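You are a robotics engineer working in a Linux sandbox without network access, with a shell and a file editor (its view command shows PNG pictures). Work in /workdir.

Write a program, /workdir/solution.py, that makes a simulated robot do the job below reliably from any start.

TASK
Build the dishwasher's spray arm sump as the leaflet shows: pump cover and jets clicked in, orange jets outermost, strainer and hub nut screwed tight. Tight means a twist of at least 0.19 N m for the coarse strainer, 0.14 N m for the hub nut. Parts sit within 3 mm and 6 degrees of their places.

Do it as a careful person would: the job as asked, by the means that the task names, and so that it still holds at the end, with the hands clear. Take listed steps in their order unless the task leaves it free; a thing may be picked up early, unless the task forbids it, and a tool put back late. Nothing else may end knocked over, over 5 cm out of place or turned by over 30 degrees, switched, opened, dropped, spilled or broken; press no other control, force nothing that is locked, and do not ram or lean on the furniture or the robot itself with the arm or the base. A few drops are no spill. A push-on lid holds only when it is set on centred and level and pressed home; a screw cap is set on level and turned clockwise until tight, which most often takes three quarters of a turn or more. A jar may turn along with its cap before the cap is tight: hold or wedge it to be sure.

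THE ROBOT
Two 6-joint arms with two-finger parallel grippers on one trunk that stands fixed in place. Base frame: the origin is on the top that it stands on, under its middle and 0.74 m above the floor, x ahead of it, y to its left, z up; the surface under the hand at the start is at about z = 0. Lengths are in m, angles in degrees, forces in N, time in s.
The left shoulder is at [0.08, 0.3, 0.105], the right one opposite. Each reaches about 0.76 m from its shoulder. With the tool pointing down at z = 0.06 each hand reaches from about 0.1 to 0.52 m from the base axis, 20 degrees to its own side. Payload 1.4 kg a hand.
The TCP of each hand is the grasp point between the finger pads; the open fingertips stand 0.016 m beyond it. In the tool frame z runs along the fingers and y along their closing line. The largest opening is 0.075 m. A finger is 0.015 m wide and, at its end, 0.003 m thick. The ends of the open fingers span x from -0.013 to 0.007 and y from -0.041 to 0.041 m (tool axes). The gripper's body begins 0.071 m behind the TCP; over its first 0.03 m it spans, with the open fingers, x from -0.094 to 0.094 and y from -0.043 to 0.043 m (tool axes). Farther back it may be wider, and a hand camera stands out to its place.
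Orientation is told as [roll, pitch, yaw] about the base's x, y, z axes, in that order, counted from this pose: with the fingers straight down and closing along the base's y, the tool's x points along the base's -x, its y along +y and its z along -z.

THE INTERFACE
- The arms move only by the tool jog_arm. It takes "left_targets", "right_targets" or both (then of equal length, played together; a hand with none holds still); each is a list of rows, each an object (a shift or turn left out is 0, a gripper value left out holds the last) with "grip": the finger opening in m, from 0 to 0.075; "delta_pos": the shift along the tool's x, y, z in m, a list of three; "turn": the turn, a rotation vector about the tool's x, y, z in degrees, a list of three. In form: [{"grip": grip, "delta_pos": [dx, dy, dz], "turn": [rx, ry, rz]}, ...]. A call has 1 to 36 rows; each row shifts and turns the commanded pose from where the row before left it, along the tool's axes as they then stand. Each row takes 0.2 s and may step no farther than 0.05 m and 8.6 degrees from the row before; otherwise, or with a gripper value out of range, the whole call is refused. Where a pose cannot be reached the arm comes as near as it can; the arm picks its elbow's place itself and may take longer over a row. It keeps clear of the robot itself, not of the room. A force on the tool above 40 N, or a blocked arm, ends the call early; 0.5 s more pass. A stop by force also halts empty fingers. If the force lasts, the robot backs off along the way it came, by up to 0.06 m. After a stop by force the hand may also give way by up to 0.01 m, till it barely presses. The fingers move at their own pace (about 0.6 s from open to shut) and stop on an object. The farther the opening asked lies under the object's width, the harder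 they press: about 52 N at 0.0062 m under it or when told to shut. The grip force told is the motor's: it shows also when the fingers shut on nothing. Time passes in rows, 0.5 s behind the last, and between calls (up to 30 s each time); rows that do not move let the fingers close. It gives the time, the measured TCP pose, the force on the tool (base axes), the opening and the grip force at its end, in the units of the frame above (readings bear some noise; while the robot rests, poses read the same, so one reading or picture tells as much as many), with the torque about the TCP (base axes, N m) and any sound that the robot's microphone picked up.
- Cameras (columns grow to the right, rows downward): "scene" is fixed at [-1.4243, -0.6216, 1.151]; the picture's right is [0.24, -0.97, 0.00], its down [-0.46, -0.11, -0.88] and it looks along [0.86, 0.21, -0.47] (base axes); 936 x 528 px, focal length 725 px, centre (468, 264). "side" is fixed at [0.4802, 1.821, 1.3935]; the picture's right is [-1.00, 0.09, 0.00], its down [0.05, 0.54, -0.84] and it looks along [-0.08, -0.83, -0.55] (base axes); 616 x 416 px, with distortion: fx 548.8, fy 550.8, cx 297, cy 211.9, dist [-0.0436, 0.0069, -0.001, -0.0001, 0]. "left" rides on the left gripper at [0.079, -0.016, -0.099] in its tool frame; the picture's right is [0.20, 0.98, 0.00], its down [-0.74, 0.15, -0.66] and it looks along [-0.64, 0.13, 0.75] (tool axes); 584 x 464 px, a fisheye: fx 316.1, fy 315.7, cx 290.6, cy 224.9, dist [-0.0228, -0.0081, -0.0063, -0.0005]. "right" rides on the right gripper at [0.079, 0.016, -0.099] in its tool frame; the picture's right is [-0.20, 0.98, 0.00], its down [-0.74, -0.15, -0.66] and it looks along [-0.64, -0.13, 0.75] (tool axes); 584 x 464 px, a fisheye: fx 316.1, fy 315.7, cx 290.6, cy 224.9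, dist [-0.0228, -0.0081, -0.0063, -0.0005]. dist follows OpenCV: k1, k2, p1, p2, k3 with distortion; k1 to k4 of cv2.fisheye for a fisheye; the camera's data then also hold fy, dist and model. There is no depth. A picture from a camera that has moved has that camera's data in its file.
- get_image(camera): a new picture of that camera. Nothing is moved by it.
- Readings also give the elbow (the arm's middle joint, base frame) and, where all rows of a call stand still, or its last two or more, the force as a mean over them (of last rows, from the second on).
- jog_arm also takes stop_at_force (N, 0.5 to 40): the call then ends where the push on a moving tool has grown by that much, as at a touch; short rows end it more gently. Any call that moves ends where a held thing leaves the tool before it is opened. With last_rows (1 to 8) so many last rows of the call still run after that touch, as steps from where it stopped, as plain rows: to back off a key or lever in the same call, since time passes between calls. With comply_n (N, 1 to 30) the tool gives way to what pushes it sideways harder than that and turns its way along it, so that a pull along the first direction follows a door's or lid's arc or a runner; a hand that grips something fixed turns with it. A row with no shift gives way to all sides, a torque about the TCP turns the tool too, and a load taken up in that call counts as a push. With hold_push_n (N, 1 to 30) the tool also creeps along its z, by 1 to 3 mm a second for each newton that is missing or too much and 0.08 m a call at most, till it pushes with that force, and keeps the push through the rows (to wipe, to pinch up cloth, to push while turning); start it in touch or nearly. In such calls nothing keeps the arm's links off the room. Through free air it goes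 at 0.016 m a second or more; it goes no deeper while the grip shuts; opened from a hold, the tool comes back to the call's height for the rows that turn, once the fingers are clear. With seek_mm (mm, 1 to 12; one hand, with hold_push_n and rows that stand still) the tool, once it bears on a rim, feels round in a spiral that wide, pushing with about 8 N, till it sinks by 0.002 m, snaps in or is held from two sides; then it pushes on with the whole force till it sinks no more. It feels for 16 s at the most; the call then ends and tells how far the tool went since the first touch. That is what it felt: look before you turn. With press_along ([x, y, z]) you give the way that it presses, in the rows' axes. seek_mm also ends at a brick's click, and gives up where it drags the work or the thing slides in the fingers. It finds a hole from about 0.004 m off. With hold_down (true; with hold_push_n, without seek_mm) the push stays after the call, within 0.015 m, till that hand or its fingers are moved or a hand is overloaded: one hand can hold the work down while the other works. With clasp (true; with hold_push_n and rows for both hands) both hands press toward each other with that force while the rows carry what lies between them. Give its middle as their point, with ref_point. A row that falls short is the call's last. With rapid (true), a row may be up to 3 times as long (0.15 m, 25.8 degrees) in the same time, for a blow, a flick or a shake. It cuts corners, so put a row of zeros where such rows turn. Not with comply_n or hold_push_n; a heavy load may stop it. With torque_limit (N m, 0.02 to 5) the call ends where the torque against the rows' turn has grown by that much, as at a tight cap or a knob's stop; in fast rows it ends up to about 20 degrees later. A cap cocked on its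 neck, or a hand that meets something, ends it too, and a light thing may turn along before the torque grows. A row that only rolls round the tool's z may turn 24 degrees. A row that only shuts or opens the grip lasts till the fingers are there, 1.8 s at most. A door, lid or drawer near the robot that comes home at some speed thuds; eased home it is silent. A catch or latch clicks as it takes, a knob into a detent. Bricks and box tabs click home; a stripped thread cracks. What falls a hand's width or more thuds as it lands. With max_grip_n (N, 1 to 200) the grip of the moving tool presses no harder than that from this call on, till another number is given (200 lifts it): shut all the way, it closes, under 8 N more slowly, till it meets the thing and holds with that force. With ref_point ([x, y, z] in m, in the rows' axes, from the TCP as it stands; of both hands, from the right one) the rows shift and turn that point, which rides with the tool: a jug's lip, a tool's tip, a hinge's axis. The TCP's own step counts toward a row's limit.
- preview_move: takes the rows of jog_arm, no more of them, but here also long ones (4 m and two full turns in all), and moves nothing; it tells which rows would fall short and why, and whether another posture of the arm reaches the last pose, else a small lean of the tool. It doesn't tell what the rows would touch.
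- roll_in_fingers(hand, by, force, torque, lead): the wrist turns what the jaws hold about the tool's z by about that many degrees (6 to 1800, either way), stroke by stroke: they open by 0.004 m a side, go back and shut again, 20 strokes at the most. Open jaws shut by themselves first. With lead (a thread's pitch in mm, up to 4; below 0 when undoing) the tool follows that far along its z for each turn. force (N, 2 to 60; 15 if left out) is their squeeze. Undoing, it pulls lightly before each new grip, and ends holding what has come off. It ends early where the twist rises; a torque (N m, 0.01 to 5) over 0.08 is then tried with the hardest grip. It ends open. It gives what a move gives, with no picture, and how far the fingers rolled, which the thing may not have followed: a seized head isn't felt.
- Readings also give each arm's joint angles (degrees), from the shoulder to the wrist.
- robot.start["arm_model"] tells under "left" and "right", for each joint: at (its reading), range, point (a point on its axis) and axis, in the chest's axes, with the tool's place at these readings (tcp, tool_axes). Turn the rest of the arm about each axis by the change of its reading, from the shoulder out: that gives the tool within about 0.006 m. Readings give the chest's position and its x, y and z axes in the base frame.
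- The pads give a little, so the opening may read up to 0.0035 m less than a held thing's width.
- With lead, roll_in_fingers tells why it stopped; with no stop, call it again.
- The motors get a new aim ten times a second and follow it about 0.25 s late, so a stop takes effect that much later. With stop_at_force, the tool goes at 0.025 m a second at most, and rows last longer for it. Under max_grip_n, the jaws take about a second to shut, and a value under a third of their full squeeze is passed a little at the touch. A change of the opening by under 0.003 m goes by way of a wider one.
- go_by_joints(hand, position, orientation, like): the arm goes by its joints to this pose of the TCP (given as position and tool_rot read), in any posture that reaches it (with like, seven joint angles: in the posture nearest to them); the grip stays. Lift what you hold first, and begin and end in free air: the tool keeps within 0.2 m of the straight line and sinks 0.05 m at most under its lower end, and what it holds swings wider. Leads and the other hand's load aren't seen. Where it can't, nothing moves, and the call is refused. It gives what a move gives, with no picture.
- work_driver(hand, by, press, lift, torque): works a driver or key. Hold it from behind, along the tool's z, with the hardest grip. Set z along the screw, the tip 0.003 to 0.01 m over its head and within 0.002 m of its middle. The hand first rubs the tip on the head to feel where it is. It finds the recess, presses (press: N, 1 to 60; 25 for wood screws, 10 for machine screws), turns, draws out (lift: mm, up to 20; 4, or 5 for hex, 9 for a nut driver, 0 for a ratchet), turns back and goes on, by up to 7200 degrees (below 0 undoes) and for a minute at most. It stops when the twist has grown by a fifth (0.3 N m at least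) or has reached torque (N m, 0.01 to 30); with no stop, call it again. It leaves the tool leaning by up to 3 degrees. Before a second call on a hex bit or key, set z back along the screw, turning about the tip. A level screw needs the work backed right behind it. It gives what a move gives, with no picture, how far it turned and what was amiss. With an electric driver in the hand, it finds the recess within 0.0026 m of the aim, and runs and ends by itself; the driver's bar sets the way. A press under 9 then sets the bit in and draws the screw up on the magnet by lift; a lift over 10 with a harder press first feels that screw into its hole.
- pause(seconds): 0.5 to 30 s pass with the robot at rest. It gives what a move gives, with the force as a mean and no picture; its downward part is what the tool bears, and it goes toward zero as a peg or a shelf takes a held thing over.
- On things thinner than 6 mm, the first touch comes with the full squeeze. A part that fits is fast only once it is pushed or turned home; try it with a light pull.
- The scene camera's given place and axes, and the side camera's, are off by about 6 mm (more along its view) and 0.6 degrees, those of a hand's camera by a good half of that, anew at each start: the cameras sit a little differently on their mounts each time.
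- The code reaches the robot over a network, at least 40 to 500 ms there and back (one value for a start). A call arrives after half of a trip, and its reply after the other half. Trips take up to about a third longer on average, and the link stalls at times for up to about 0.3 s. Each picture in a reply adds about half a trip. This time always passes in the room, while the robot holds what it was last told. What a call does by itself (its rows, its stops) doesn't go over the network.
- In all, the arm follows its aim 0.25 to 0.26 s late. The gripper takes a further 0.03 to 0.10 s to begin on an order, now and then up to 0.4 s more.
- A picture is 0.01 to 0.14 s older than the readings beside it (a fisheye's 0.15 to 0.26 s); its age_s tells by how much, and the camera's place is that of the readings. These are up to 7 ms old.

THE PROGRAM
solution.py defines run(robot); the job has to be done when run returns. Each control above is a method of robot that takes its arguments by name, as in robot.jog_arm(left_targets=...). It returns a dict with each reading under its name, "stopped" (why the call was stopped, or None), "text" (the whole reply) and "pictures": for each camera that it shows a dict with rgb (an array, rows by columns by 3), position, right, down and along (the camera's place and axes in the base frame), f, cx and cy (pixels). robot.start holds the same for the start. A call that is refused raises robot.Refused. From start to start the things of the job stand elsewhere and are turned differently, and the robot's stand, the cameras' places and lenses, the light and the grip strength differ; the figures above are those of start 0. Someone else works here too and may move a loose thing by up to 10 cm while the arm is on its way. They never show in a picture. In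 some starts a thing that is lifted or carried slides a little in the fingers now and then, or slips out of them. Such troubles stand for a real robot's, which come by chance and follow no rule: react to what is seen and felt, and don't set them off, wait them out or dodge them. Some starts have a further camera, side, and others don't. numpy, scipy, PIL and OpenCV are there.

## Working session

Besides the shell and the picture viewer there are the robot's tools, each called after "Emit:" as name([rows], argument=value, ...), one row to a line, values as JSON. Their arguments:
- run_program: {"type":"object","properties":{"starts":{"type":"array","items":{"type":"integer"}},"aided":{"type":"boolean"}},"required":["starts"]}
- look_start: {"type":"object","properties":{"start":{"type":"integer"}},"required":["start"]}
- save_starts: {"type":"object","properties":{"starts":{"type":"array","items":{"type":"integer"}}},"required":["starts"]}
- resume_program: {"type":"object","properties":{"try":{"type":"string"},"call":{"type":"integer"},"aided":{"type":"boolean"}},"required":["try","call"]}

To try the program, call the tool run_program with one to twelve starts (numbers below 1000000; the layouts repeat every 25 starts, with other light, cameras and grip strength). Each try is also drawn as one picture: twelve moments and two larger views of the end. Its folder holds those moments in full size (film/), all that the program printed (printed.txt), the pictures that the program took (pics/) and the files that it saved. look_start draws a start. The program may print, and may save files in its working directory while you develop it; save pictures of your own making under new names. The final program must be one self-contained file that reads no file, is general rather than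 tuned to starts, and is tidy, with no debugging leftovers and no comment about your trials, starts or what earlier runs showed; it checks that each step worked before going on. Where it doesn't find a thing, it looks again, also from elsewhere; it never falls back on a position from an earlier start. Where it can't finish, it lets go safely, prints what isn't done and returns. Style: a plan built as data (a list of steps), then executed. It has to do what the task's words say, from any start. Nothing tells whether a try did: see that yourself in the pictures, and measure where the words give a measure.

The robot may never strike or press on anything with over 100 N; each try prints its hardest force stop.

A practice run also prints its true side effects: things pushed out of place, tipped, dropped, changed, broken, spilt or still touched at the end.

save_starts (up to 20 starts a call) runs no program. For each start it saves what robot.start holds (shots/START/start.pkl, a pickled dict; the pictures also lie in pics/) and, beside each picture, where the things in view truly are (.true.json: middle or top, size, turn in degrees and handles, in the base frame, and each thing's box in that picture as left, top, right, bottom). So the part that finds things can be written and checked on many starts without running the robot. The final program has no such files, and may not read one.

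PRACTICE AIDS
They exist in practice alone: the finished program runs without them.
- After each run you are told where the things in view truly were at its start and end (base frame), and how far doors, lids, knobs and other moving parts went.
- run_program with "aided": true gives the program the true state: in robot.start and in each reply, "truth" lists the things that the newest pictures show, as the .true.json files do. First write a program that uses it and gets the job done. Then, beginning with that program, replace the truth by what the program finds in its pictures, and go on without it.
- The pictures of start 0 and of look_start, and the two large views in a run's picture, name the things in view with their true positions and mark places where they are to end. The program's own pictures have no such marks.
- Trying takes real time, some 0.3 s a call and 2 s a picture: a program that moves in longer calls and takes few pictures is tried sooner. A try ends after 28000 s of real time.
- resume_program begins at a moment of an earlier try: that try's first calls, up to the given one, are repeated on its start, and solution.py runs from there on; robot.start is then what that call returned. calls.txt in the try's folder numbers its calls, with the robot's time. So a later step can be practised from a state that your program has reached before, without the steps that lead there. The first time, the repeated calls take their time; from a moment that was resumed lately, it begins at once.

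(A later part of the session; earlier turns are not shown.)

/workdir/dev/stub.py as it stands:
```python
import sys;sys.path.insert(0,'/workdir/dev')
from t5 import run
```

```bash
cd /workdir; cat src/i_kinds.py src/k_bench.py
```

```text
from g_parts import *  # DEV
from f_arm import *  # DEV


# ---------------------------------------------------------------- kinds of things, and the plan

ALL_ROUND, ANY_LEAN = range(0, 360, 15), range(-180, 180, 5)


class Pinch:
    """A place to hold a part by, in mm: the point between the pads, the width there, and how far the
    fingertips pass it. The yaws and leans of the hand are those that the part's own body allows.
    The cost tells how much it is shunned. An endwise pinch shuts along the axis of a lying part."""

    def __init__(self, centre, width, depth, yaws=ALL_ROUND, leans=ANY_LEAN, cost=0, endwise=False):
        self.centre, self.width, self.cost = np.array(centre) * MM, width * MM, cost
        self.opening, self.slack = min(OPEN, 1.15 * self.width + 0.011), SLACK
        self.all_round, self.endwise = yaws is ALL_ROUND, endwise
        self.yaw, lean = np.array(list(product(yaws, leans))).T
        turns = about(0, 90 * endwise) @ about(2, self.yaw) @ FINGERS_DOWN @ about(1, -lean)
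        self.tools = frame(self.centre, turns) @ frame(Z * (depth * MM - TIP))

    def narrow(self):
        """The same pinch for a tight spot: the jaws open less, and the arm comes nearer its limits."""
        twin = copy(self)
        twin.opening, twin.slack, twin.cost = self.width + 0.007, SLACK / 2, self.cost + 12
        return twin


@dataclass(eq=False)
class Kind:
    """Seen from above it is a patch of paint, of such half sizes and so high. It may come to rest
    at any of its tilts, and may be set down at any of its lays. The period is the turn about its
    own axis after which it looks the same, 0 if it is round. A snug thing, once placed, has no play."""
    name: str
    shape: Shape
    patch: tuple = ()
    pinches: tuple = ()
    squeeze: float = 30
    tilts: tuple = (0,)
    lays: tuple = (0,)
    period: float = 0
    snug: bool = False

    def __post_init__(self):
        self.pieces = [np.vstack([piece, filled(piece, 0.012)]) for piece in self.shape.pieces()
                       if self.pinches]
        corners = np.vstack(self.shape.pieces())
        self.corners, self.height = corners, corners[:, 2].max()
        self.middle, self.stands = Z * self.height / 2, 0 in self.lays

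    def resting(self, spot, turns):
        """The poses, so turned, in which its middle is above the spot and it reaches down to it."""
        drop = ((self.corners - self.middle) @ turns[..., 2, :, None]).min(-2)
        return frame(spot - turns @ self.middle - Z * drop, turns)


@dataclass(eq=False)
class Thing:
    kind: Kind
    pose: np.ndarray
    placed: bool = False

    @property
    def solid(self):
        return self.kind.shape, self.pose

    @property
    def middle(self):
        return carry(self.pose, self.kind.middle)

    def stand(self, axis, yaw):
        """Takes it to stand upright on an upright axis, as high as it was."""
        foot = np.append(axis[:2], self.middle[2]) - self.kind.middle
        self.pose = frame(foot, about(2, yaw))


TUB = Kind("tub", tub_shape(), (GREY, (80, 125), 55), period=360, snug=True)
JIG, BEHIND = Kind("board", board_shape(), snug=True), Kind("back", behind_board_shape())
CUP = Kind("cup", cup_shape(), (GREY, (26,), 85))
BOTTLE = Kind("bottle", bottle_shape(), (BLACK, (12,), 108))
VALVE = Kind("check valve", valve_shape(), (RED, (10,), 20), [Pinch((0, 0, 22), 19.3, 3)], 20,
             (0, 90), (50, 70, 90), snug=True)
IMPELLER = Kind("impeller", impeller_shape(), (GREEN, (17,), 10), [
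    Pinch((0, 0, 19.5), 14, 3, leans=range(-55, 96, 5)),
    Pinch((0, 0, 2), 34.5, 3, cost=8)], 20, (0, 35, 115, 180), (0, 15, 30, 45, 55, 115), snug=True)
COVER = Kind("pump cover", cover_shape(), (WHITE, (28,), 22), [Pinch((0, 0, 16), 55.2, 6)], 40,
             (0, 90, 180), (0, 20, 90, 105), snug=True)
SCREEN = Kind("steel screen", screen_shape(), (GREY, (119, 74), 8), [
    Pinch((13.2, -30.3, 16), 50, 6, (90, 270), range(-35, 41, 5)),
    Pinch((13.2, -30.3, 16), 10, 6, (0, 180), range(-35, 41, 5))], 200, period=360)
FILTER = Kind("fine filter", filter_shape(), (YELLOW, (29,), 55), [Pinch((0, 0, 55), 56.1, 4)], 45,
              (0, 90, 180), (0, 15, 90, 105))
STRAINER = Kind("coarse strainer", strainer_shape(), (BLACK, (28,), 35), [
    Pinch((0, 0, 54), 11.2, 5, (0, 180), range(-45, 66, 5)),
    Pinch((0, 0, 54), 41.2, 5, (90, 270), range(-45, 66, 5)),
    Pinch((0, 0, 41.7), 55.4, 5),
    Pinch((0, 0, 30), 60.1, 6, (0, 180), cost=10, endwise=True)], 40, (0, 84), (0, 12, 84), 180)
WASHER = Kind("thrust washer", washer_shape(), (WHITE, (16,), 8), [Pinch((0, 0, 2), 32.2, 3)], 20)
SPRAY_ARM = Kind("spray arm", spray_arm_shape(), (WHITE, (148, 18), 14), [
    Pinch((x, 0, 10.5), width, 4, (0, 180), range(-40, 46, 5), abs(x) / 6)
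    for x, width in ((0, 44.2), (-72, 37.4), (72, 37.4), (-112, 33), (112, 33))], 200, period=180)
POKE = Pinch((112, 0, 3), 0, 0, leans=range(-45, 46, 5))
NUT = Kind("hub nut", nut_shape(), (BLACK, (17,), 15), [Pinch((0, 0, 12), 32.2, 4)], 40,
           (0, 90, 180), (0, 20, 90, 105, 118))
BLUE_JET, ORANGE_JET = (Kind(name, jet_shape(paint), (paint, (8,), 21), [Pinch((0, 0, 17), 15.4, 3)], 40,
                             (0, 90), (50, 70, 90))
                        for name, paint in (("blue jet", BLUE), ("orange jet", ORANGE)))


@dataclass(eq=False)
class Step:
    """What is done with a part, and where its foot belongs, in mm in the frames of the things that
    it goes into. Heights are over that seat: at the gates the hand stops and looks, at the entry
    the part meets its hole, which has so much play, at the rest it is let go, and under the depth
    it counts as in. The touch helps it past a rim, and the push clicks it home, both in N."""
    action: str
    kind: Kind
    seat: dict
    gates: tuple = ()
    entry: float = 0
    play: float = 1
    depth: float = 2.5
    yaws: tuple = ALL_ROUND
    rest: float = 0
    touch: float = 6
    push: float = 0
    torque: float = 0

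    def __str__(self):
        return f"{self.action} the {self.kind.name}"

    @property
    def rise(self):
        return (self.gates[1] - self.rest) * MM

    def admits(self, off):
        """Tells if a part that is so many mm off its seat has gone in."""
        return np.hypot(*off[:2]) < 2.2 * self.play + 1 and -8 < off[2] < self.depth


def jet_steps(kind, hole):
    """A pair of jets, for which the spray arm must first lie about in line."""
    return [Step("align", SPRAY_ARM, HUB, yaws=(90,), play=7)] + [
        Step("click", kind, {SPRAY_ARM: (x, 0, 8.2)}, (32, 15), 8, 0.8, push=15) for x in (-hole, hole)]


HUB = {TUB: (*POST, SHOULDER + 5)}
PLAN = [
    Step("insert", VALVE, {TUB: (*VALVE_SEAT, 30.5)}, (38, 20), 13, 2),
    Step("insert", IMPELLER, {TUB: (*PUMP, 26)}, (38, 20), 14),
    Step("click", COVER, {TUB: (*PUMP, 29)}, (44, 16), 7.5, push=18),
    Step("insert", SCREEN, {TUB: (0, 0, 68.7)}, (98, 52, 26), 6.5, 1.5, 3, yaws=(-90,)),
    Step("insert", FILTER, {TUB: (*WELL, 26), SCREEN: (-74, -10, -42.7)}, (72, 54), 46, 1.5, touch=4),
    Step("screw", STRAINER, {FILTER: (0, 0, 22)}, (64, 47), 40, 2, 14, rest=6, touch=5, torque=0.19),
    Step("insert", WASHER, {TUB: (*POST, SHOULDER + 1)}, (56, 40), 33, depth=7, rest=4),
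    Step("insert", SPRAY_ARM, HUB, (52, 36), 29),
    Step("screw", NUT, {TUB: (*POST, 132)}, (36, 20), 12.8, depth=14, rest=12.3, torque=0.14),
    *jet_steps(BLUE_JET, JET_HOLES[0]),
    *jet_steps(BLUE_JET, JET_HOLES[1]),
    *jet_steps(ORANGE_JET, JET_HOLES[2]),
    Step("align", SPRAY_ARM, HUB, yaws=(90,), play=1.2),
]
from j_finding import *  # DEV


# ---------------------------------------------------------------- keeping track of things

LOOSE = [SCREEN, SPRAY_ARM, CUP, BOTTLE, FILTER, COVER, STRAINER, IMPELLER, VALVE, NUT, WASHER,
         *[BLUE_JET] * 4, *[ORANGE_JET] * 2]


class Bench:
    """The things on the table and the one in the hand, as the hand's camera has seen them."""

    def __init__(self, arm, robot):
        self.arm, self.robot = arm, Thing(robot, np.eye(4), True)
        self.things = [self.robot] + [Thing(kind, np.eye(4), True) for kind in (TUB, JIG, BEHIND)]
        self.held = self.pinch = self.hold = self.first_hold = None
        self.located, self.suspects, self.match = False, [], Match(None, 0, 0, None)

    def one(self, kind):
        return next(thing for thing in self.things if thing.kind is kind)

    def loose(self):
        return [thing for thing in self.things if not thing.placed and thing is not self.held]

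    def jets(self):
        return [thing for thing in self.things if thing.kind in (BLUE_JET, ORANGE_JET) and thing.placed]

    def solids(self, *without):
        return [thing.solid for thing in self.things if thing not in (*without, self.held)]

    def screens(self, *without):
        return [(Group(self.solids(self.one(BEHIND), *without)), np.eye(4))]

    def room(self, *without):
        return Room(self.solids(*without))

    def put(self, thing, pose):
        for jet in self.jets() if thing.kind is SPRAY_ARM else ():
            jet.pose = pose @ inverse(thing.pose) @ jet.pose
        thing.pose = pose

    # -- the hand and what it holds

    def look(self, *unsure):
        """Takes a picture, and from it learns how the held part sits and where the hand is."""
        arm, view = self.arm, self.arm.picture()
        if self.held:
            self.see_hold(view)
            view.free = view.beside(carry(self.hold, piece) for piece in self.held.kind.pieces)
        view.pose = arm.pose @ arm.mount
        before, match = arm.pose, Match(np.eye(4), 0, 0, 0)  # DEV
        if self.located:
            marks = [thing for thing in self.things if thing not in (*unsure, self.held)
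                     and (thing.kind.snug if thing.placed else thing.kind.pinches and not self.held)]
            scene = Group([thing.solid for thing in marks], self.solids(*marks))
            match = self.match = search(view, scene, np.eye(4), 1.5 * arm.drift.ways(), keep=2)
            if match.count > 30 and match.support > (0.4 if match.count > 100 else 0.5):
                arm.correct(inverse(match.pose) @ arm.pose, match.spread)
        view.pose = arm.pose @ arm.mount
        if self.held:
            self.held.pose = arm.pose @ self.hold
        n = devlog.view(view, self, match)  # DEV
        say('  look', n, match.support, int(match.count), 'moved', (arm.pose - before)[:3, 3] * 1000, spin_of(arm.pose @ inverse(before)), 'resid', (inverse(match.pose) @ before - arm.pose)[:3, 3] * 1000, devlog.truth(arm, self.held))  # DEV
        return view

    def take(self, thing, pinch, closing):
        """The jaws have shut on a part; they have centred it and turned it square to the pads."""
        hold = inverse(self.arm.pose) @ thing.pose
        centre = carry(hold, pinch.centre)
        hold = shifted(turn_about(centre, swing(hold[:3, :3] @ closing, Y)) @ hold, -Y * centre[1])
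        self.held, self.pinch, self.hold, self.first_hold = thing, pinch, hold, hold

    def see_hold(self, view):
        """Sees how the part sits in the fingers. It takes clear signs to believe that it has slid."""
        shape, centre = self.held.kind.shape, carry(self.first_hold, self.pinch.centre)
        others = [(Group(self.solids()), inverse(self.arm.pose))]
        first = self.first_hold
        match = refine([view], shape, first, freedom(centre, (0.001, 0.0004, 0.001), 0.5), others)
        for turn, gain, support in ((1.5, 3, 0.5), (12, 6, 0.62)):
            slid = search(view, shape, first, freedom(centre, (0.006, 0.0006, 0.006), (1, turn, 1)), others)
            if slid.count > 1.15 * match.count + gain and slid.support > max(match.support, support):
                match, self.first_hold = slid, slid.pose
                say('  SLID', turn, (slid.pose - first)[:3, 3] * 1000, spin_of(slid.pose @ inverse(first)))  # DEV
        if match.support < 0.25:
            ways = freedom(centre, (0.005, 0.001, 0.005), (4, 6, 4))
            slid = max((search(view, shape, turn_about(centre, Y * angle) @ first, ways, others, keep=2)
                        for angle in range(-75, 76, 15)), key=merit)
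            if slid.count > 2 * match.count + 10 and slid.support > 0.46:
                match, self.first_hold = slid, slid.pose
                say('  SLID', 'far', (slid.pose - first)[:3, 3] * 1000, spin_of(slid.pose @ inverse(first)))  # DEV
        say('  hold', match.support, int(match.count), slid.support, int(slid.count), 'centre', carry(match.pose, self.pinch.centre) * 1000, 'turn', spin_of(match.pose @ inverse(self.first_hold)))  # DEV
        if match.support > 0.3:
            self.hold = match.pose

    # -- the things

    def sight(self, thing, view, shift, yaw, rise=0.001):
        """Brings a thing's pose up to date, if the view shows it within these bounds."""
        tilt = 0.2 if angle_between(thing.pose[:3, 2], Z) < 3 else 1.5
        ways = np.vstack([freedom(thing.middle, (shift, shift, rise), (tilt, tilt, yaw)),
                          self.arm.drift.ways()])
        match = search(view, thing.kind.shape, thing.pose, ways, self.screens(thing))
        say('  sight', thing.kind.name, match.support, int(match.count), 'by', (carry(match.pose, thing.kind.middle) - thing.middle) * 1000, spin_of(match.pose @ inverse(thing.pose)), 'at', carry(match.pose, thing.kind.middle) * 1000, devlog.truth(self.arm, thing))  # DEV
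        seen = match.support > 0.4 and match.count > 10
        if seen:
            self.put(thing, match.pose)
        return seen

    def check_unmoved(self, view, *without):
        """Makes sure that the sump and the loose things in view are where they were last seen."""
        if self.match.support < 0.28 and self.match.count > 100 * self.match.support:
            raise Trouble("the sump has been moved")
        for thing in self.loose():
            if thing not in (*without, *self.suspects) and np.linalg.norm(thing.middle - view.eye) < 0.3:
                ways = freedom(thing.middle, 0.003, 1)
                match = refine([view], *thing.solid, ways, self.screens(thing), (6, 3, 1.5))
                if match.support < 0.2 and match.count > 30 * match.support:
                    self.suspects.append(thing)
                    say('  unmoved?', thing.kind.name, match.support, match.count, thing.middle * 1000)  # DEV
                    raise Trouble(f"the {thing.kind.name} has been moved")

    def locate_sump(self, view):
        """Finds the sump, with all that is built into it, wherever the latest view shows it."""
        last = self.one(TUB).pose
        into, stays = inverse(last), (self.robot, self.one(BEHIND) if self.located else None)
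        built = [thing for thing in self.things if thing.placed and thing not in stays]
        sump = Group(*([(thing.kind.shape, into @ thing.pose) for thing in built if thing.kind.snug == snug]
                       for snug in (True, False)))
        pose = find_sump(view, sump, self.arm.drift.ways(), last if self.located else None)
        if pose is not None and pose is not last:
            for thing in built:
                thing.pose = pose @ into @ thing.pose
            self.arm.drift.shaken(0.003)
            self.located = True
        return pose is not None

    def confirm(self, thing, views):
        """Tells if several views together show a thing where it was, and brings it up to date."""
        others = self.screens(thing)
        match = refine(best_views(views, thing.kind, thing.pose, others), *thing.solid,
                       freedom(thing.middle, 0.002, 2), others)
        say('  confirm', thing.kind.name, match.support, int(match.count), (carry(match.pose, thing.kind.middle) - thing.middle) * 1000)  # DEV
        if match.support > 0.54 and match.count > 20:
            self.put(thing, match.pose)
            return True
        return False

    def missing(self):
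        kinds = list(LOOSE)
        for thing in self.things:
            if thing.kind in kinds:
                kinds.remove(thing.kind)
        return kinds

    def floor(self, top):
        """How high each cell of the grid lies, up to the top; below zero where no part can be fetched."""
        self.robot.pose = screw(self.arm.drift.state[:6])
        floor = np.minimum(Room([thing.solid for thing in self.things if thing.placed]).height(GRID), top)
        barred = Room([self.robot.solid, self.one(BEHIND).solid]).height(GRID) > 0
        return np.where(barred | (np.linalg.norm(GRID - self.arm.chain.base, axis=-1) > 0.68), -MM, floor)

    def find_one(self, kind, views, floor, unmasked=(), perched=False):
        known = Group([thing.solid for thing in self.things if thing is not self.held and not (
            thing.placed and thing.kind in (self.robot.kind, JIG, BEHIND, *unmasked))]).pieces()
        pose = find(views, kind, floor, known, self.screens(), perched)
        if pose is not None:
            self.things.append(Thing(kind, pose))
            say('   ', devlog.truth(self.arm, self.things[-1], True))  # DEV
        return pose is not None

    def find_near(self, kind, spot, views):
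        near = np.linalg.norm((GRID - spot)[..., :2], axis=-1) < 0.1
        return self.find_one(kind, views, np.where(near, self.floor(BOARD * MM), -MM))

    def find_beside_sump(self, views):
        floor = self.floor(BOARD * MM)
        for kind in self.missing():
            self.find_one(kind, views, floor)

    def find_in_sump(self, views):
        """Looks for what is missing in the tub and on what is built, lying there or else perched."""
        for kind in self.missing():
            for perched, top in ((False, 1), (False, RIM * MM), (True, RIM * MM)) if kind.pinches else ():
                if self.find_one(kind, views, self.floor(top), (TUB, SCREEN, SPRAY_ARM), perched):
                    break

    def find_turn(self, thing, view):
        """Finds how far a placed thing has swung round on its axis. Tells if the view shows it."""
        ways = np.vstack([freedom(thing.middle, 0.001, (0.2, 0.2, 5)), self.arm.drift.ways()])
        match = max((refine([view], thing.kind.shape, turn_about(thing.middle, Z * yaw) @ thing.pose, ways,
                            self.screens(thing, *self.jets()), (8, 6, 4, 3, 2, 1.5))
                     for yaw in range(-90, 90, 6)), key=merit)
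        say('  turn', match.support, int(match.count), bearing(match.pose[:3, 0]), devlog.truth(self.arm, thing))  # DEV
        seen = match.support > 0.4 and match.count > 40
        if seen:
            yaw = bearing(match.pose[:3, 0]) - bearing(thing.pose[:3, 0])
            self.put(thing, turn_about(thing.middle, Z * yaw) @ thing.pose)
        return seen
```

```bash
cd /workdir; cat dev/t5.py; cat dev/devlog.py 2>/dev/null || cat src/devlog.py; cat dev/vw.py; ls runs/025_start218/pics | grep png | tr '\n' ' '; echo; ls runs/025_start215/pics | grep png | tr '\n' ' '
```

```text
"""full program from src, with logging"""
import sys;sys.path.insert(0,'/workdir/src')
import n_job
from n_job import *
import os,re,traceback,time
def run(robot):
    try: n_job.run(robot)
    except Exception: say(traceback.format_exc());print(traceback.format_exc()[-500:])
    say('CPU',time.process_time())
import numpy as np,pickle,time,os,cv2
cv2.setNumThreads(1)
F=None;N=[0];V=[]
def f():
    global F
    if F is None: F=open('dev.txt','w',buffering=1)
    return F
def fmt(a):
    if isinstance(a,(np.ndarray,list,tuple)):
        try: return '['+' '.join('%.1f'%x for x in np.ravel(a))+']'
        except Exception: return str(a)
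    if isinstance(a,(float,np.floating)): return '%.2f'%a
    return str(a)
def say(*a): f().write(' '.join(fmt(x) for x in a)+'\n')
def call(arm,opt):
    N[0]+=1;r=arm.reply
    extra=[l for l in r['text'].split('\n') if not l.startswith(("hardest","stops so far",'left','right_','right joints','chest','time','head','truth'))]
    say('    c%d'%N[0],arm.side[0],'t%.0f'%r['time'],arm.pose[:3,3]*1000,'w%.1f'%(arm.opening*1000),'g%.0f'%r[arm.side+'_grip_force'],'F',arm.force,'T[%.2f %.2f %.2f]'%tuple(arm.torque),'lag',arm.aim-arm.joints,{k:v for k,v in opt.items() if k!='press_along'} or '',' | '.join(extra)[:300])
def view(v,bench,match=None,**k):
    N[0]+=1;os.makedirs('v',exist_ok=True);a=bench.arm
    for t in (a.truth if isinstance(getattr(a,'truth',None),list) else []): ALL[t['name'],tuple(np.round(t['centre'],2)) if 'jet' in t['name'] else 0]=t
    d=dict(pose=v.pose,free=np.packbits(v.free),png=cv2.imencode('.png',v.rgb)[1],lens=(v.lens.focal,v.lens.centre,v.lens.terms),tool=a.pose,opening=a.opening,mount=a.mount,joints=a.joints,truth=getattr(a,'truth',None),
      things=[(t.kind.name,t.pose,t.placed) for t in bench.things],held=bench.things.index(bench.held) if bench.held else None,hold=bench.hold,ways=a.drift.ways(),drift=(a.drift.state,a.drift.covariance,a.drift.play),**k)
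    pickle.dump(d,open('v/%04d.pkl'%N[0],'wb'));return N[0]
ALL={}
def truth(arm,thing,old=False):
    T=getattr(arm,'truth',None)
    if old: T=list(ALL.values())
    if not thing or not isinstance(T,list): return ''
    key=thing.kind.name.split()[-1];c=[t for t in T if key in t['name']]
    if not c: return ''
    t=min(c,key=lambda t:np.linalg.norm(t['centre']-thing.middle))
    return 'TRUE %s tilt %s yaw %s err %s'%(fmt(np.array(t['centre'])*1000),t['tilt'],t['yaw'],fmt((thing.middle-t['centre'])*1000))
"""vw.py run n n n ... : draws the believed things on logged views"""
from fit import *
from i_kinds import *
import i_kinds
from mont import mont
KINDS={k.name:k for k in vars(i_kinds).values() if isinstance(k,Kind)}
def R(s): return glob.glob('/workdir/runs/%s*'%s)[0]
def things(v): return [Thing(KINDS[n],p,pl) if n in KINDS else None for n,p,pl in v.d['things']]
def show(v,s=1.3,plain=False,box=None,gamma=.8):
    T=things(v);h=v.d['held']
    sol=[t.solid for i,t in enumerate(T) if t and i!=h]
    im=draw(v,[] if plain else [(Group(sol),np.eye(4))],s,gamma=gamma)
    if h is not None and not plain:
        f=v.free.copy();v.free[:]=True;cover_up(v,[carry(v.d['tool'],p) for p in gripper_pieces(round(v.d['opening']/MM))])
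        e=v.visible(*T[h].solid,[(Group(sol),np.eye(4))]);v.free=f
        if len(e.point):
            for p in v.project(carry(T[h].pose,e.point)): cv2.circle(im,tuple(int(round(((q+.5)*s-.5)*16)) for q in p),16,(255,0,255),-1,cv2.LINE_AA,4)
    if box: im=im[int(box[1]*s):int(box[3]*s),int(box[0]*s):int(box[2]*s)]
    return np.ascontiguousarray(im)
if __name__=='__main__':
    r=R(sys.argv[1]);a=sys.argv[2:];plain='p' in a;zoom='z' in a;ns=[int(x) for x in a if x.isdigit()]
    mont([show(lv(r,n),2.4 if zoom else 1.15,plain,(170,70,420,290) if zoom else None) for n in ns],3 if zoom and len(ns)>4 else 2,labels=ns)
000_left.png 000_right.png 000_scene.png 000_side.png 004_right.png 006_right.png 008_right.png 011_right.png 014_right.png 016_right.png 018_right.png 021_right.png 023_right.png 027_right.png 030_right.png 033_right.png 038_right.png 041_right.png 044_right.png 051_right.png 056_right.png 059_right.png 061_right.png 063_right.png 068_right.png 071_right.png 075_right.png 081_right.png 086_right.png 089_right.png 091_right.png 093_right.png 098_right.png 101_right.png 106_right.png 122_right.png 124_right.png 127_right.png 132_right.png 134_right.png 142_right.png 144_right.png 149_right.png 157_right.png 161_right.png 163_right.png 166_right.png 168_right.png 172_right.png 175_right.png 178_right.png 187_right.png 191_right.png 193_right.png 196_right.png 198_right.png 202_right.png 204_right.png 210_right.png 212_right.png 225_right.png 232_right.png 234_right.png 236_right.png 238_right.png 241_right.png 243_right.png 245_right.png 247_right.png 249_right.png 251_right.png 254_right.png 256_right.png 258_right.png 260_right.png 262_right.png 265_right.png 267_right.png 269_right.png 271_right.png 273_right.png 275_right.png 277_right.png 279_right.png 282_right.png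 284_right.png 286_right.png 288_right.png 290_right.png 292_right.png 294_right.png 296_right.png 298_right.png 300_right.png 303_right.png 305_right.png 307_right.png 309_right.png 311_right.png 313_right.png 315_right.png 317_right.png 319_right.png 321_right.png 324_right.png 326_right.png 328_right.png 330_right.png 332_right.png 334_right.png 336_right.png 338_right.png 340_right.png 342_right.png 344_right.png 347_right.png 349_right.png 351_right.png 353_right.png 355_right.png 357_right.png 359_right.png 361_right.png 363_right.png 365_right.png 367_right.png 369_right.png 372_right.png 374_right.png 376_right.png 378_right.png 380_right.png 382_right.png 384_right.png 386_right.png 388_right.png 390_right.png 392_right.png 
000_left.png 000_right.png 000_scene.png 000_side.png 004_right.png 006_right.png 008_right.png 011_right.png 013_right.png 015_right.png 018_right.png 020_right.png 023_right.png 027_right.png 029_right.png 032_right.png 037_right.png 040_right.png 047_right.png 052_right.png 057_right.png 059_right.png 062_right.png 065_right.png 077_right.png 092_right.png 094_right.png 096_right.png 098_right.png 101_right.png 103_right.png 105_right.png 107_right.png 109_right.png 112_right.png 114_right.png 116_right.png 118_right.png 121_right.png 123_right.png 125_right.png 127_right.png 129_right.png 132_right.png 134_right.png 136_right.png 138_right.png 140_right.png 143_right.png 145_right.png 147_right.png 149_right.png 152_right.png 154_right.png 160_right.png 162_right.png 164_right.png 166_right.png 168_right.png 170_right.png 173_right.png 175_right.png 177_right.png 179_right.png 181_right.png 184_right.png 186_right.png 188_right.png 190_right.png 192_right.png 194_right.png 196_right.png 199_right.png 201_right.png 203_right.png 205_right.png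 207_right.png 209_right.png 211_right.png 214_right.png 216_right.png 218_right.png 220_right.png 222_right.png 224_right.png 227_right.png 229_right.png 231_right.png 233_right.png 235_right.png 
```

```bash
cd /workdir; cat src/f_arm.py | sed -n 1,312p
```

```text
from h_room import *  # DEV
from e_chain import *  # DEV
import devlog  # DEV


SLACK = 5


class Trouble(Exception):
    """A step has not worked."""


class Drift:
    """A Kalman filter for how far the hand truly lies from where its motors read it.

    The error is a twist, made up of the arm's mounting and, for each joint, an offset, a wave over
    its travel, a sag, its backlash and a remainder that is forgotten as the joint moves on.
    """

    MOUNTING = [0.008, 0.012, 0.003, *np.radians([0.4, 0.4, 1.5])]
    PER_JOINT = np.radians([1.2, 0.7, 0.7, 0.5, 0.1, 0.22])

    def __init__(self, chain, joints):
        self.chain, self.joints, self.play = chain, joints, np.zeros(6)
        spread = np.append(self.MOUNTING, np.repeat(self.PER_JOINT, 6))
        self.state, self.covariance = np.zeros(len(spread)), np.diag(spread ** 2)
        self.state[-12:-6] = np.radians([-0.12, 0, 0, -0.08, -0.12, -0.08])

    def effects(self, joints, play):
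        pose, points, axes = self.chain.posture(joints)
        twists = np.hstack([np.cross(points, axes), axes]).T
        lever = np.cross(points[4] - points, -Z)
        angles = np.radians(joints)
        terms = (1, np.sin(angles), np.cos(angles), (lever * axes).sum(1) / 0.3, play, 1)
        return np.hstack([np.eye(6)] + [twists * term for term in terms])

    def error(self, joints, play=None):
        return screw(self.effects(joints, self.play if play is None else play) @ self.state)

    def ways(self):
        effects = self.effects(self.joints, self.play)
        floor = freedom(self.chain.pose(self.joints)[:3, 3], 0.0007, 0.15)
        return np.linalg.cholesky(effects @ self.covariance @ effects.T + floor.T @ floor).T

    def moved(self, joints):
        change, self.joints = joints - self.joints, joints
        self.play = np.clip(self.play + change / 0.15, -1, 1)
        kept = np.ones(len(self.state))
        kept[-6:] = np.exp(-(np.abs(change) + 0.3 * np.abs(change).max() + 0.2) / 20)
        self.state *= kept
        self.covariance *= np.outer(kept, kept)
        self.covariance += np.diag(1 - kept ** 2) * self.PER_JOINT[-1] ** 2

    def shaken(self, by):
        """A push may have shifted the board, which all is measured from."""
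        self.covariance[:6, :6] += np.diag(np.array([by, by, 0, 0, 0, by]) ** 2)

    def observe(self, error, ways):
        ways = np.vstack([ways, freedom(self.chain.pose(self.joints)[:3, 3], 0.0003, 0.08)])
        effects = self.effects(self.joints, self.play)
        spread = effects @ self.covariance @ effects.T + ways.T @ ways
        gain = np.linalg.solve(spread, effects @ self.covariance).T
        self.state += gain @ (twist_of(error) - effects @ self.state)
        self.covariance -= gain @ spread @ gain.T
        self.covariance = (self.covariance + self.covariance.T) / 2


class Arm:
    """Moves one arm to true poses, making up for its joints' friction and its readings' error."""

    ROW_SHIFT, ROW_TURN, ROWS = 0.048, 8.4, 36
    GIVE = np.degrees(1 / np.array([80, 80, 80, 10, 10, 10]))

    def __init__(self, robot, side):
        self.robot, self.side = robot, side
        self.chain = Chain(robot.start["arm_model"][side], robot.start["chest position"])
        self.drift = Drift(self.chain, self.chain.home)
        self.snaps, self.cramped = 0, False
        self.read(robot.start)
        self.lost_aim()
        self.friction = np.array([0.45, 1.0, 0.9, 0.9, 0.7, 1.0])
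        self.given_mount = inverse(self.chain.pose(self.joints)) @ camera_pose(robot.start["pictures"][side])
        self.mount = self.given_mount

    # -- what the arm knows about itself

    def read(self, reply):
        self.note(tool_reading(reply, self.side))
        self.opening = reply[self.side + "_gripper_width"]
        self.force = np.array(reply.get(self.side + "_mean force", reply[self.side + "_contact_force"]))
        self.torque = np.array(reply[self.side + "_wrist_torque"])
        self.reply = reply
        self.listen(reply)

    def listen(self, reply):
        """Counts the parts that have snapped in, less those that have popped out again."""
        heard = reply.get("text", "").partition("heard:")[2].partition("\n")[0]
        self.snaps += heard.count("snap") - heard.count("pop")

    def note(self, read_pose):
        self.joints = self.chain.solve(read_pose)
        self.drift.moved(self.joints)
        self.reckon()

    def reckon(self):
        self.pose = self.drift.error(self.joints) @ self.chain.pose(self.joints)

    def correct(self, true_pose, ways):
        self.drift.observe(true_pose @ inverse(self.chain.pose(self.joints)), ways)
        self.reckon()

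    def solve(self, goal):
        """The joint readings at which the hand truly is at the goal."""
        joints = self.chain.solve(goal)
        for _ in range(3):
            joints = self.chain.solve(inverse(self.drift.error(joints)) @ goal)
        return joints

    def points(self, opening=None):
        return hand_points(self.side, round((self.opening if opening is None else opening) / MM))

    def picture(self):
        """A new view in the tool's frame, with the gripper masked."""
        reply = self.robot.get_image(camera=self.side)
        self.truth = reply.get("truth")  # DEV
        view = View(reply["pictures"][self.side])
        self.listen(reply)
        self.note(view.pose @ inverse(self.given_mount))
        view.pose = self.mount
        view.free = view.beside(gripper_pieces(round(self.opening / MM)))
        return view

    def find_mount(self, picture):
        """Finds how the camera sits on the hand, from the fingers' outline."""
        view = View(picture)
        view.pose = self.given_mount
        match = search(view, finger_shape(self.opening), np.eye(4), freedom(view.eye, 0.004, 0.3))
        if match.support > 0.55:
            self.mount = inverse(match.pose) @ self.given_mount
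        return match.support > 0.55

    # -- moving

    def send(self, aims, grip=None, rest=0, **options):
        """Commands a run of joint aims, at least one row for each. Tells if nothing stopped it."""
        rows, pose = [], self.chain.pose(self.aim)
        for aim in aims:
            start, end = pose, self.chain.pose(aim)
            distance, angle = gap(start, end)
            count = int(max(distance / self.ROW_SHIFT, angle / self.ROW_TURN)) + 1
            for index in range(count):
                before, pose = pose, between(start, end, (index + 1) / count)
                step = inverse(before) @ pose
                rows.append({"delta_pos": step[:3, 3].tolist(), "turn": spin_of(step).tolist()})
            self.aim = aim
        rows += [{} for _ in range(rest)]
        if grip is not None:
            rows[0]["grip"] = float(np.clip(grip, 0, OPEN))
        for first in range(0, len(rows), self.ROWS):
            targets = {self.side + "_targets": rows[first:first + self.ROWS]}
            self.read(self.robot.jog_arm(**targets, **options))
            devlog.call(self, options)  # DEV
            self.cramped = "would meet the robot's body" in self.reply["text"]
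            if self.reply["stopped"] or self.cramped:
                self.lost_aim()
                return False
        return True

    def lost_aim(self):
        """After the robot has moved by itself, the command is best taken to be the reading."""
        self.aim, self.way = self.joints.copy(), np.zeros(6)

    def drive(self, targets, grip=None, rest=1, free=True, **options):
        """Leads the joints through targets, each pulled ahead by as much as its friction takes.

        A joint that turns back is pulled by a little less, so that it rather stops short. In free
        air, where a joint comes to rest tells how far ahead of it the command truly is.
        """
        first, edge = self.joints, self.aim - self.joints
        aims, anchor, aim, way = [], first, self.aim, self.way
        for joints in self.chain.clip(targets):
            moving = np.abs(joints - anchor) > 0.05
            way, anchor = np.where(moving, np.sign(joints - anchor), way), np.where(moving, joints, anchor)
            aim = np.where(moving, joints + way * self.friction * np.where(way == self.way, 1, 0.75), aim)
            aims.append(aim)
        turned, self.way = way * self.way < 0, way
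        if not self.send(aims, grip, rest, **options):
            return False
        if free and not self.strained():
            moved, lag, led = self.joints - first, self.aim - self.joints, anchor != first
            taken = (lag - edge) * way / 2
            learn = turned & ((moved * way > 0.04) | (taken > self.friction)) & (np.abs(anchor - first).max() < 15)
            self.friction = np.clip(self.friction + 0.3 * (taken - self.friction) * learn, 0.2, 1.6)
            strayed = ~led & (np.abs(moved) > 0.2)
            self.way = np.where(strayed, np.sign(moved), way)
            lag = np.where(led | strayed, self.way * (self.friction - 0.15 * (np.abs(moved) < 0.04)), lag)
            self.aim = self.joints + np.clip(lag, -self.friction, self.friction)
        return True

    def strained(self):
        """Tells if the force is more than the joints' friction can account for."""
        return np.linalg.norm(self.force) > 16

    def follow(self, poses, **options):
        targets = self.chain.clip(np.array([self.solve(pose) for pose in poses]))
        short = [gap(self.drift.error(joints) @ self.chain.pose(joints), pose)[0]
                 for joints, pose in zip(targets, poses)]
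        if short[-1] > 0.03 or max(short) > 0.06:
            raise Trouble("the arm cannot reach that far")
        return self.drive(targets, **options)

    def miss(self, goal, point, within):
        """How far a point of the hand and its turn are from the goal, in shares of what may be."""
        error = np.append(carry(goal, point) - carry(self.pose, point), spin_of(goal @ inverse(self.pose)))
        return error / np.repeat(within, (2, 1, 2, 1))

    def nudge(self, goal, point, within, **options):
        """A short move by the few joints that are surest to get a point of the hand to the goal."""
        _, points, axes = self.chain.posture(self.joints)
        shifts = np.cross(axes, carry(self.pose, point) - points) * np.radians(1)
        effects = np.hstack([shifts, axes]) / np.repeat(within, (2, 1, 2, 1))
        miss, choices = self.miss(goal, point, within), []
        for used in np.array(list(product((0, 1), repeat=6))[1:]):
            slopes = effects * used[:, None]
            change = np.linalg.solve(slopes @ slopes.T + 0.01 * np.eye(6), slopes @ miss)
            doubt = self.friction * np.where(change * self.way > 0, 0.12, 0.4)
            cost = ((miss - change @ slopes) ** 2).sum() + ((slopes * doubt[:, None]) ** 2).sum()
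            spare = self.chain.within(self.joints + change)
            if spare > 1.5:
                choices.append((cost + max(0, 8 - spare) ** 2 / 4, change))
        _, change = min(choices, key=lambda choice: choice[0], default=(0, np.zeros(6)))
        count = int(np.linalg.norm(change @ shifts) / 0.002) + 1
        return self.drive(np.linspace(self.joints, self.joints + change, count + 1)[1:], **options)

    def lean_on(self, point, force):
        """Pulls each joint as far past its aim as a force through this point bends it."""
        _, points, axes = self.chain.posture(self.joints)
        bent = (np.cross(point - points, force) * axes).sum(1) * self.GIVE
        return self.send(np.linspace(self.aim, self.aim + bent, 7)[1:], rest=2)

    def ease(self, keep=0):
        """Takes the aim back toward where the joints stand, so that the hand presses on nothing.
        It may keep a share of the pull that friction takes, to be sure not to pull the other way."""
        lag = np.clip(self.aim - self.joints, -keep * self.friction, keep * self.friction)
        self.send(np.linspace(self.aim, self.joints + lag, 3)[1:])
        self.way = np.zeros(6)

    def grip(self, opening, force=200):
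        self.send([], opening, rest=1, max_grip_n=force)

    def ladder(self, pose, top=0.3):
        """Poses a centimetre apart straight above this one, leaning or edging outward where they must."""
        joints = self.chain.solve(pose)
        tip, outward, as_read = carry(pose, Z * TIP), heading(joints[0]), inverse(self.drift.error(joints))
        leaning = np.array([turn_about(tip, np.cross(outward, Z) * lean) @ pose for lean in range(0, 70, 2)])

        def slack(poses):
            return np.minimum(self.chain.slack(poses), self.chain.slack(as_read @ poses) + SLACK / 2)

        rungs, wanted = [pose], min(SLACK, slack(pose))
        for _ in np.arange(0.01, top - tip[2], 0.01):
            for edge in (0, 0.005, 0.01, 0.016):
                higher = shifted(leaning, Z * 0.01 + outward * edge)
                fits = slack(higher) >= wanted
                if fits.any():
                    break
            else:
                break
            leaning = higher[fits.argmax():]
            rungs.append(leaning[0])
        return np.array(rungs)

    def sweep(self, start, end, step, turn):
        """The poses after the start when all joints go evenly to the end. By the wall the arm
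        swings away before it stretches."""
        stations, joints = [self.chain.solve(start), self.chain.solve(end)], []
        room = self.chain.off_wall(self.chain.posture(np.linspace(*stations, 9))[1])
        if room.min() < min(0.01, room[0], room[-1]):
            nearer, farther = sorted(stations, key=lambda station: station[0])
            stations.insert(1, np.append(farther[0], nearer[1:]))
        for first, last in zip(stations, stations[1:]):
            poses = self.chain.pose(np.linspace(first, last, 9))
            distance, angle = np.max([gap(*pair) for pair in zip(poses, poses[1:])], axis=0) * 8
            joints += [*np.linspace(first, last, int(max(distance / step, angle / turn)) + 2)[1:]]
        return self.chain.pose(np.array(joints))

    def overhead(self, joints):
        """The way straight up and then across to a posture high above all things."""
        up = self.ladder(self.pose, 0.23)
        return [*up[:0:-3][::-1], *self.sweep(up[-1], self.chain.pose(np.array(joints, float)), 0.04, 7)]

    def route(self, goal, room, points):
        """A way up, across and down to the goal that keeps the points clear, or None.
        It has some headroom if it can, and is no higher than that takes."""
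        ladders = [self.ladder(self.pose), self.ladder(goal)]
        tips = [carry(ladder, Z[None] * TIP)[:, 0, 2] for ladder in ladders]
        margins = (0.03, 20), (0.015, 20), (0, 20), (0, 13), (0, 6)
        for (headroom, wanted), height in product(margins, np.arange(0, 0.31, 0.01)):
            def clear(poses):
                return room.clearance(shifted(poses, -Z * headroom), points).min() >= wanted

            up, down = (ladder[:np.searchsorted(tip, height) + 1] for ladder, tip in zip(ladders, tips))
            if clear(np.array([up[-1], down[-1]])) and clear(self.sweep(up[-1], down[-1], 0.012, 3)):
                across = self.sweep(up[-1], down[-1], 0.035, 7)
                return [*up[:0:-3][::-1], up[-1], *across, down[-1], *down[:-1:2][::-1]]
        return None


def straight(start, goal, step):
    distance, angle = gap(start, goal)
    count = int(max(distance / step, angle / 6)) + 1
    return [between(start, goal, (index + 1) / count) for index in range(count)]
```

```bash
cd /workdir; cat > /tmp/pm.py <<'E'
import sys,glob,cv2,numpy as np
d=sys.argv[1]; ns=[int(x) for x in sys.argv[2:]]
ims=[]
for n in ns:
    im=cv2.imread(f'/workdir/runs/{d}/pics/{n:03d}_right.png')
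    im=(255*(im/255.)**.75).astype(np.uint8)
    cv2.putText(im,str(n),(8,24),0,.8,(0,255,255),2); ims.append(im)
while len(ims)%3: ims.append(np.zeros_like(ims[0]))
cv2.imwrite('/tmp/last.png',np.vstack([np.hstack(ims[i:i+3]) for i in range(0,len(ims),3)]))
E
python3 /tmp/pm.py 025_start218 204 210 212 225 232 234 236 238 241; sed -n 195,232p runs/025_start218/calls.txt
```

```text
195 369.4 s jog_arm
196 370.6 s jog_arm
197 371.8 s jog_arm
198 373.9 s jog_arm
199 374.2 s get_image
200 378.4 s jog_arm
201 378.7 s get_image
202 381.8 s jog_arm
203 382.1 s get_image
204 385.6 s jog_arm
205 385.9 s get_image
206 394.9 s jog_arm
207 395.2 s get_image
208 398.5 s jog_arm
209 398.9 s get_image
210 407.2 s jog_arm
211 407.5 s get_image
212 409.8 s jog_arm
213 410.1 s get_image
214 412.2 s jog_arm
215 412.6 s get_image
216 414.8 s jog_arm
217 415.1 s get_image
218 418.4 s jog_arm
219 418.7 s get_image
220 420.9 s jog_arm
221 421.2 s get_image
222 423.4 s jog_arm
223 423.7 s get_image
224 425.8 s jog_arm
225 426.1 s get_image
226 428.2 s jog_arm
227 428.5 s get_image
228 465.3 s jog_arm
229 465.6 s get_image
230 468.0 s jog_arm
231 468.3 s get_image
232 470.6 s jog_arm
```

View /tmp/last.png

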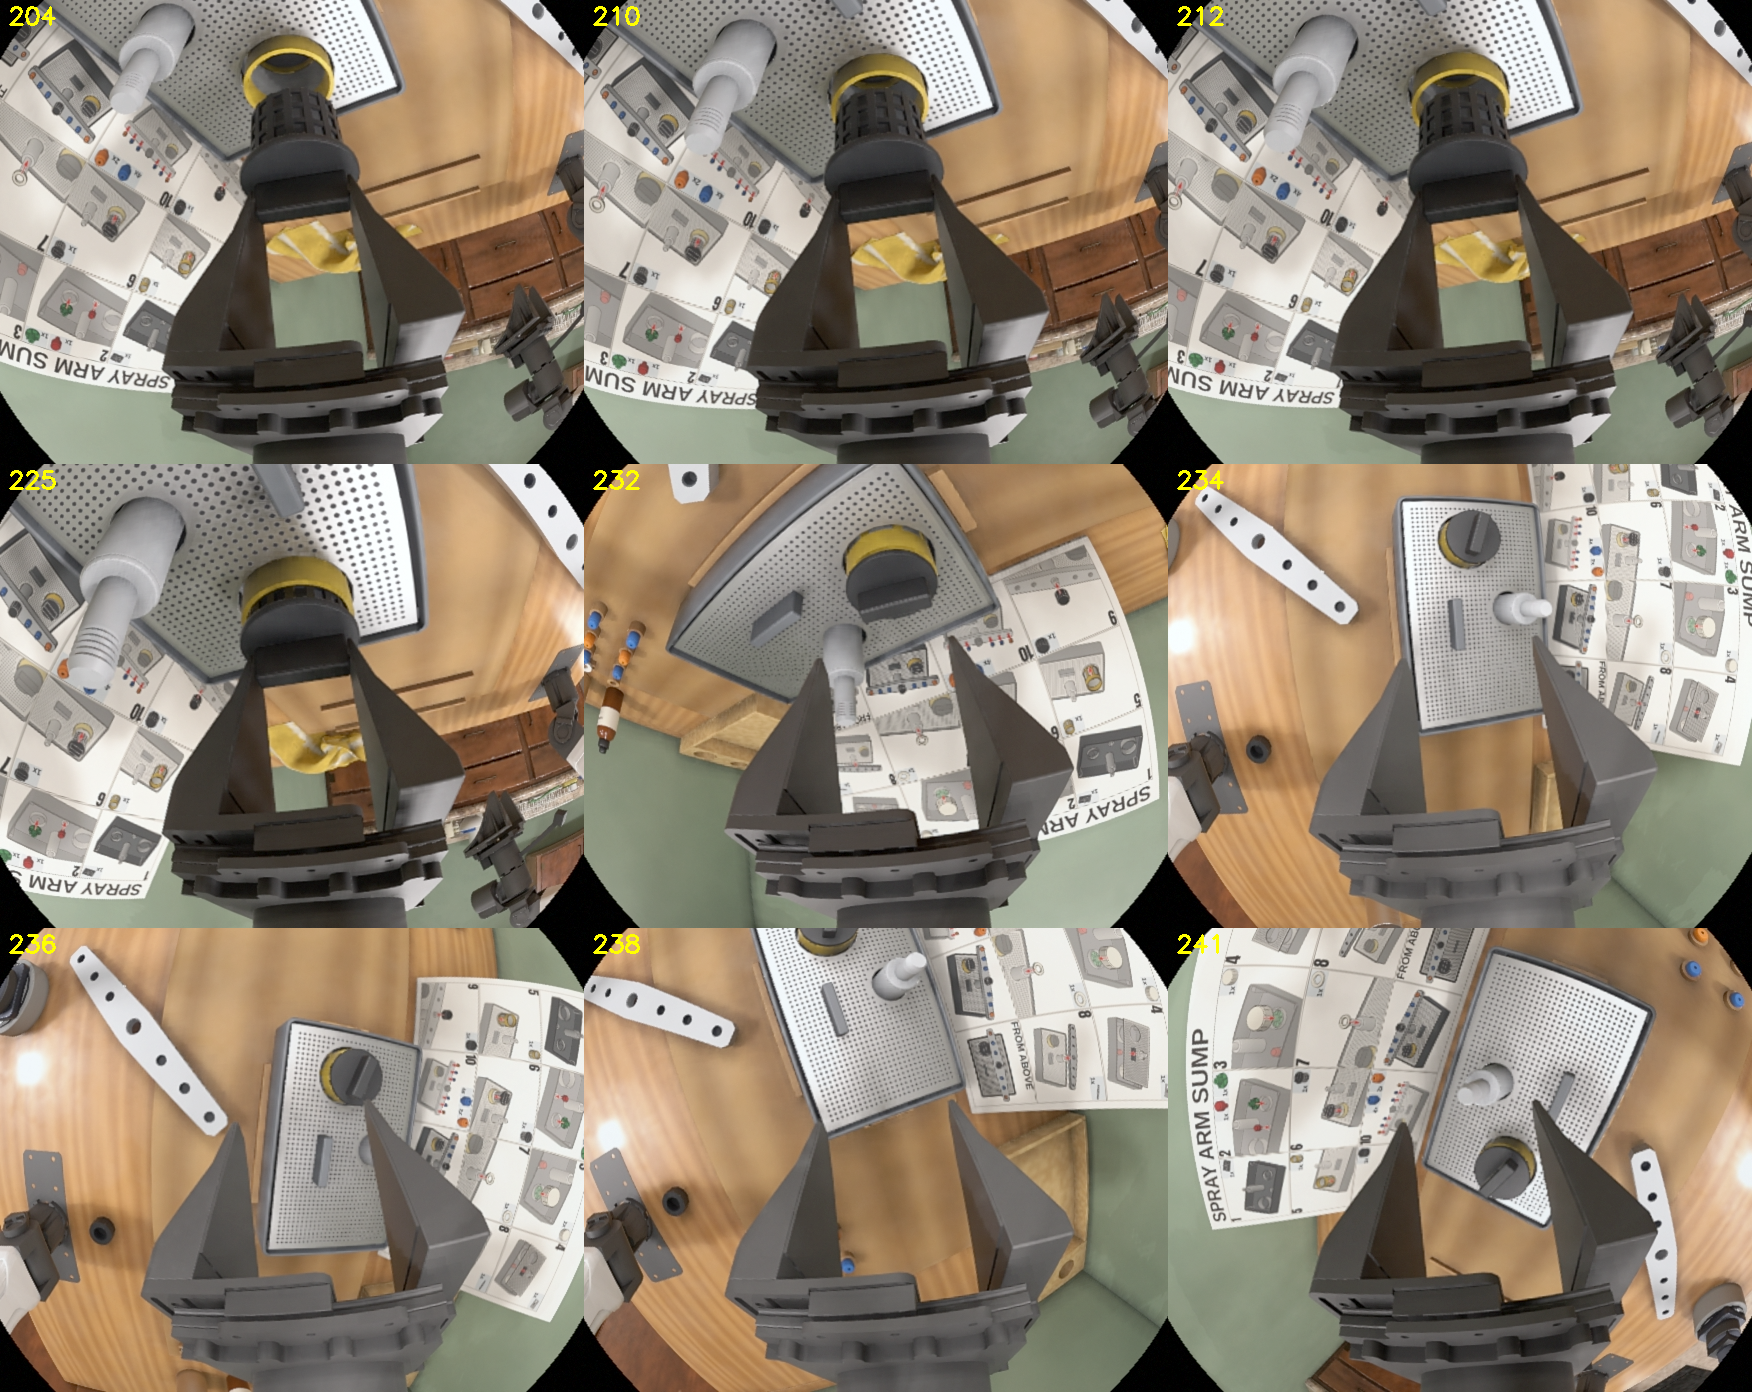

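```bash
cd /workdir; python3 /tmp/pm.py 025_start215 057 059 062 065 077 092 105 152 154; cp solution.py old/solution_025.py; cp -r src old/src_025; cp dev/stub.py solution.py
```

```text
(no output)
```

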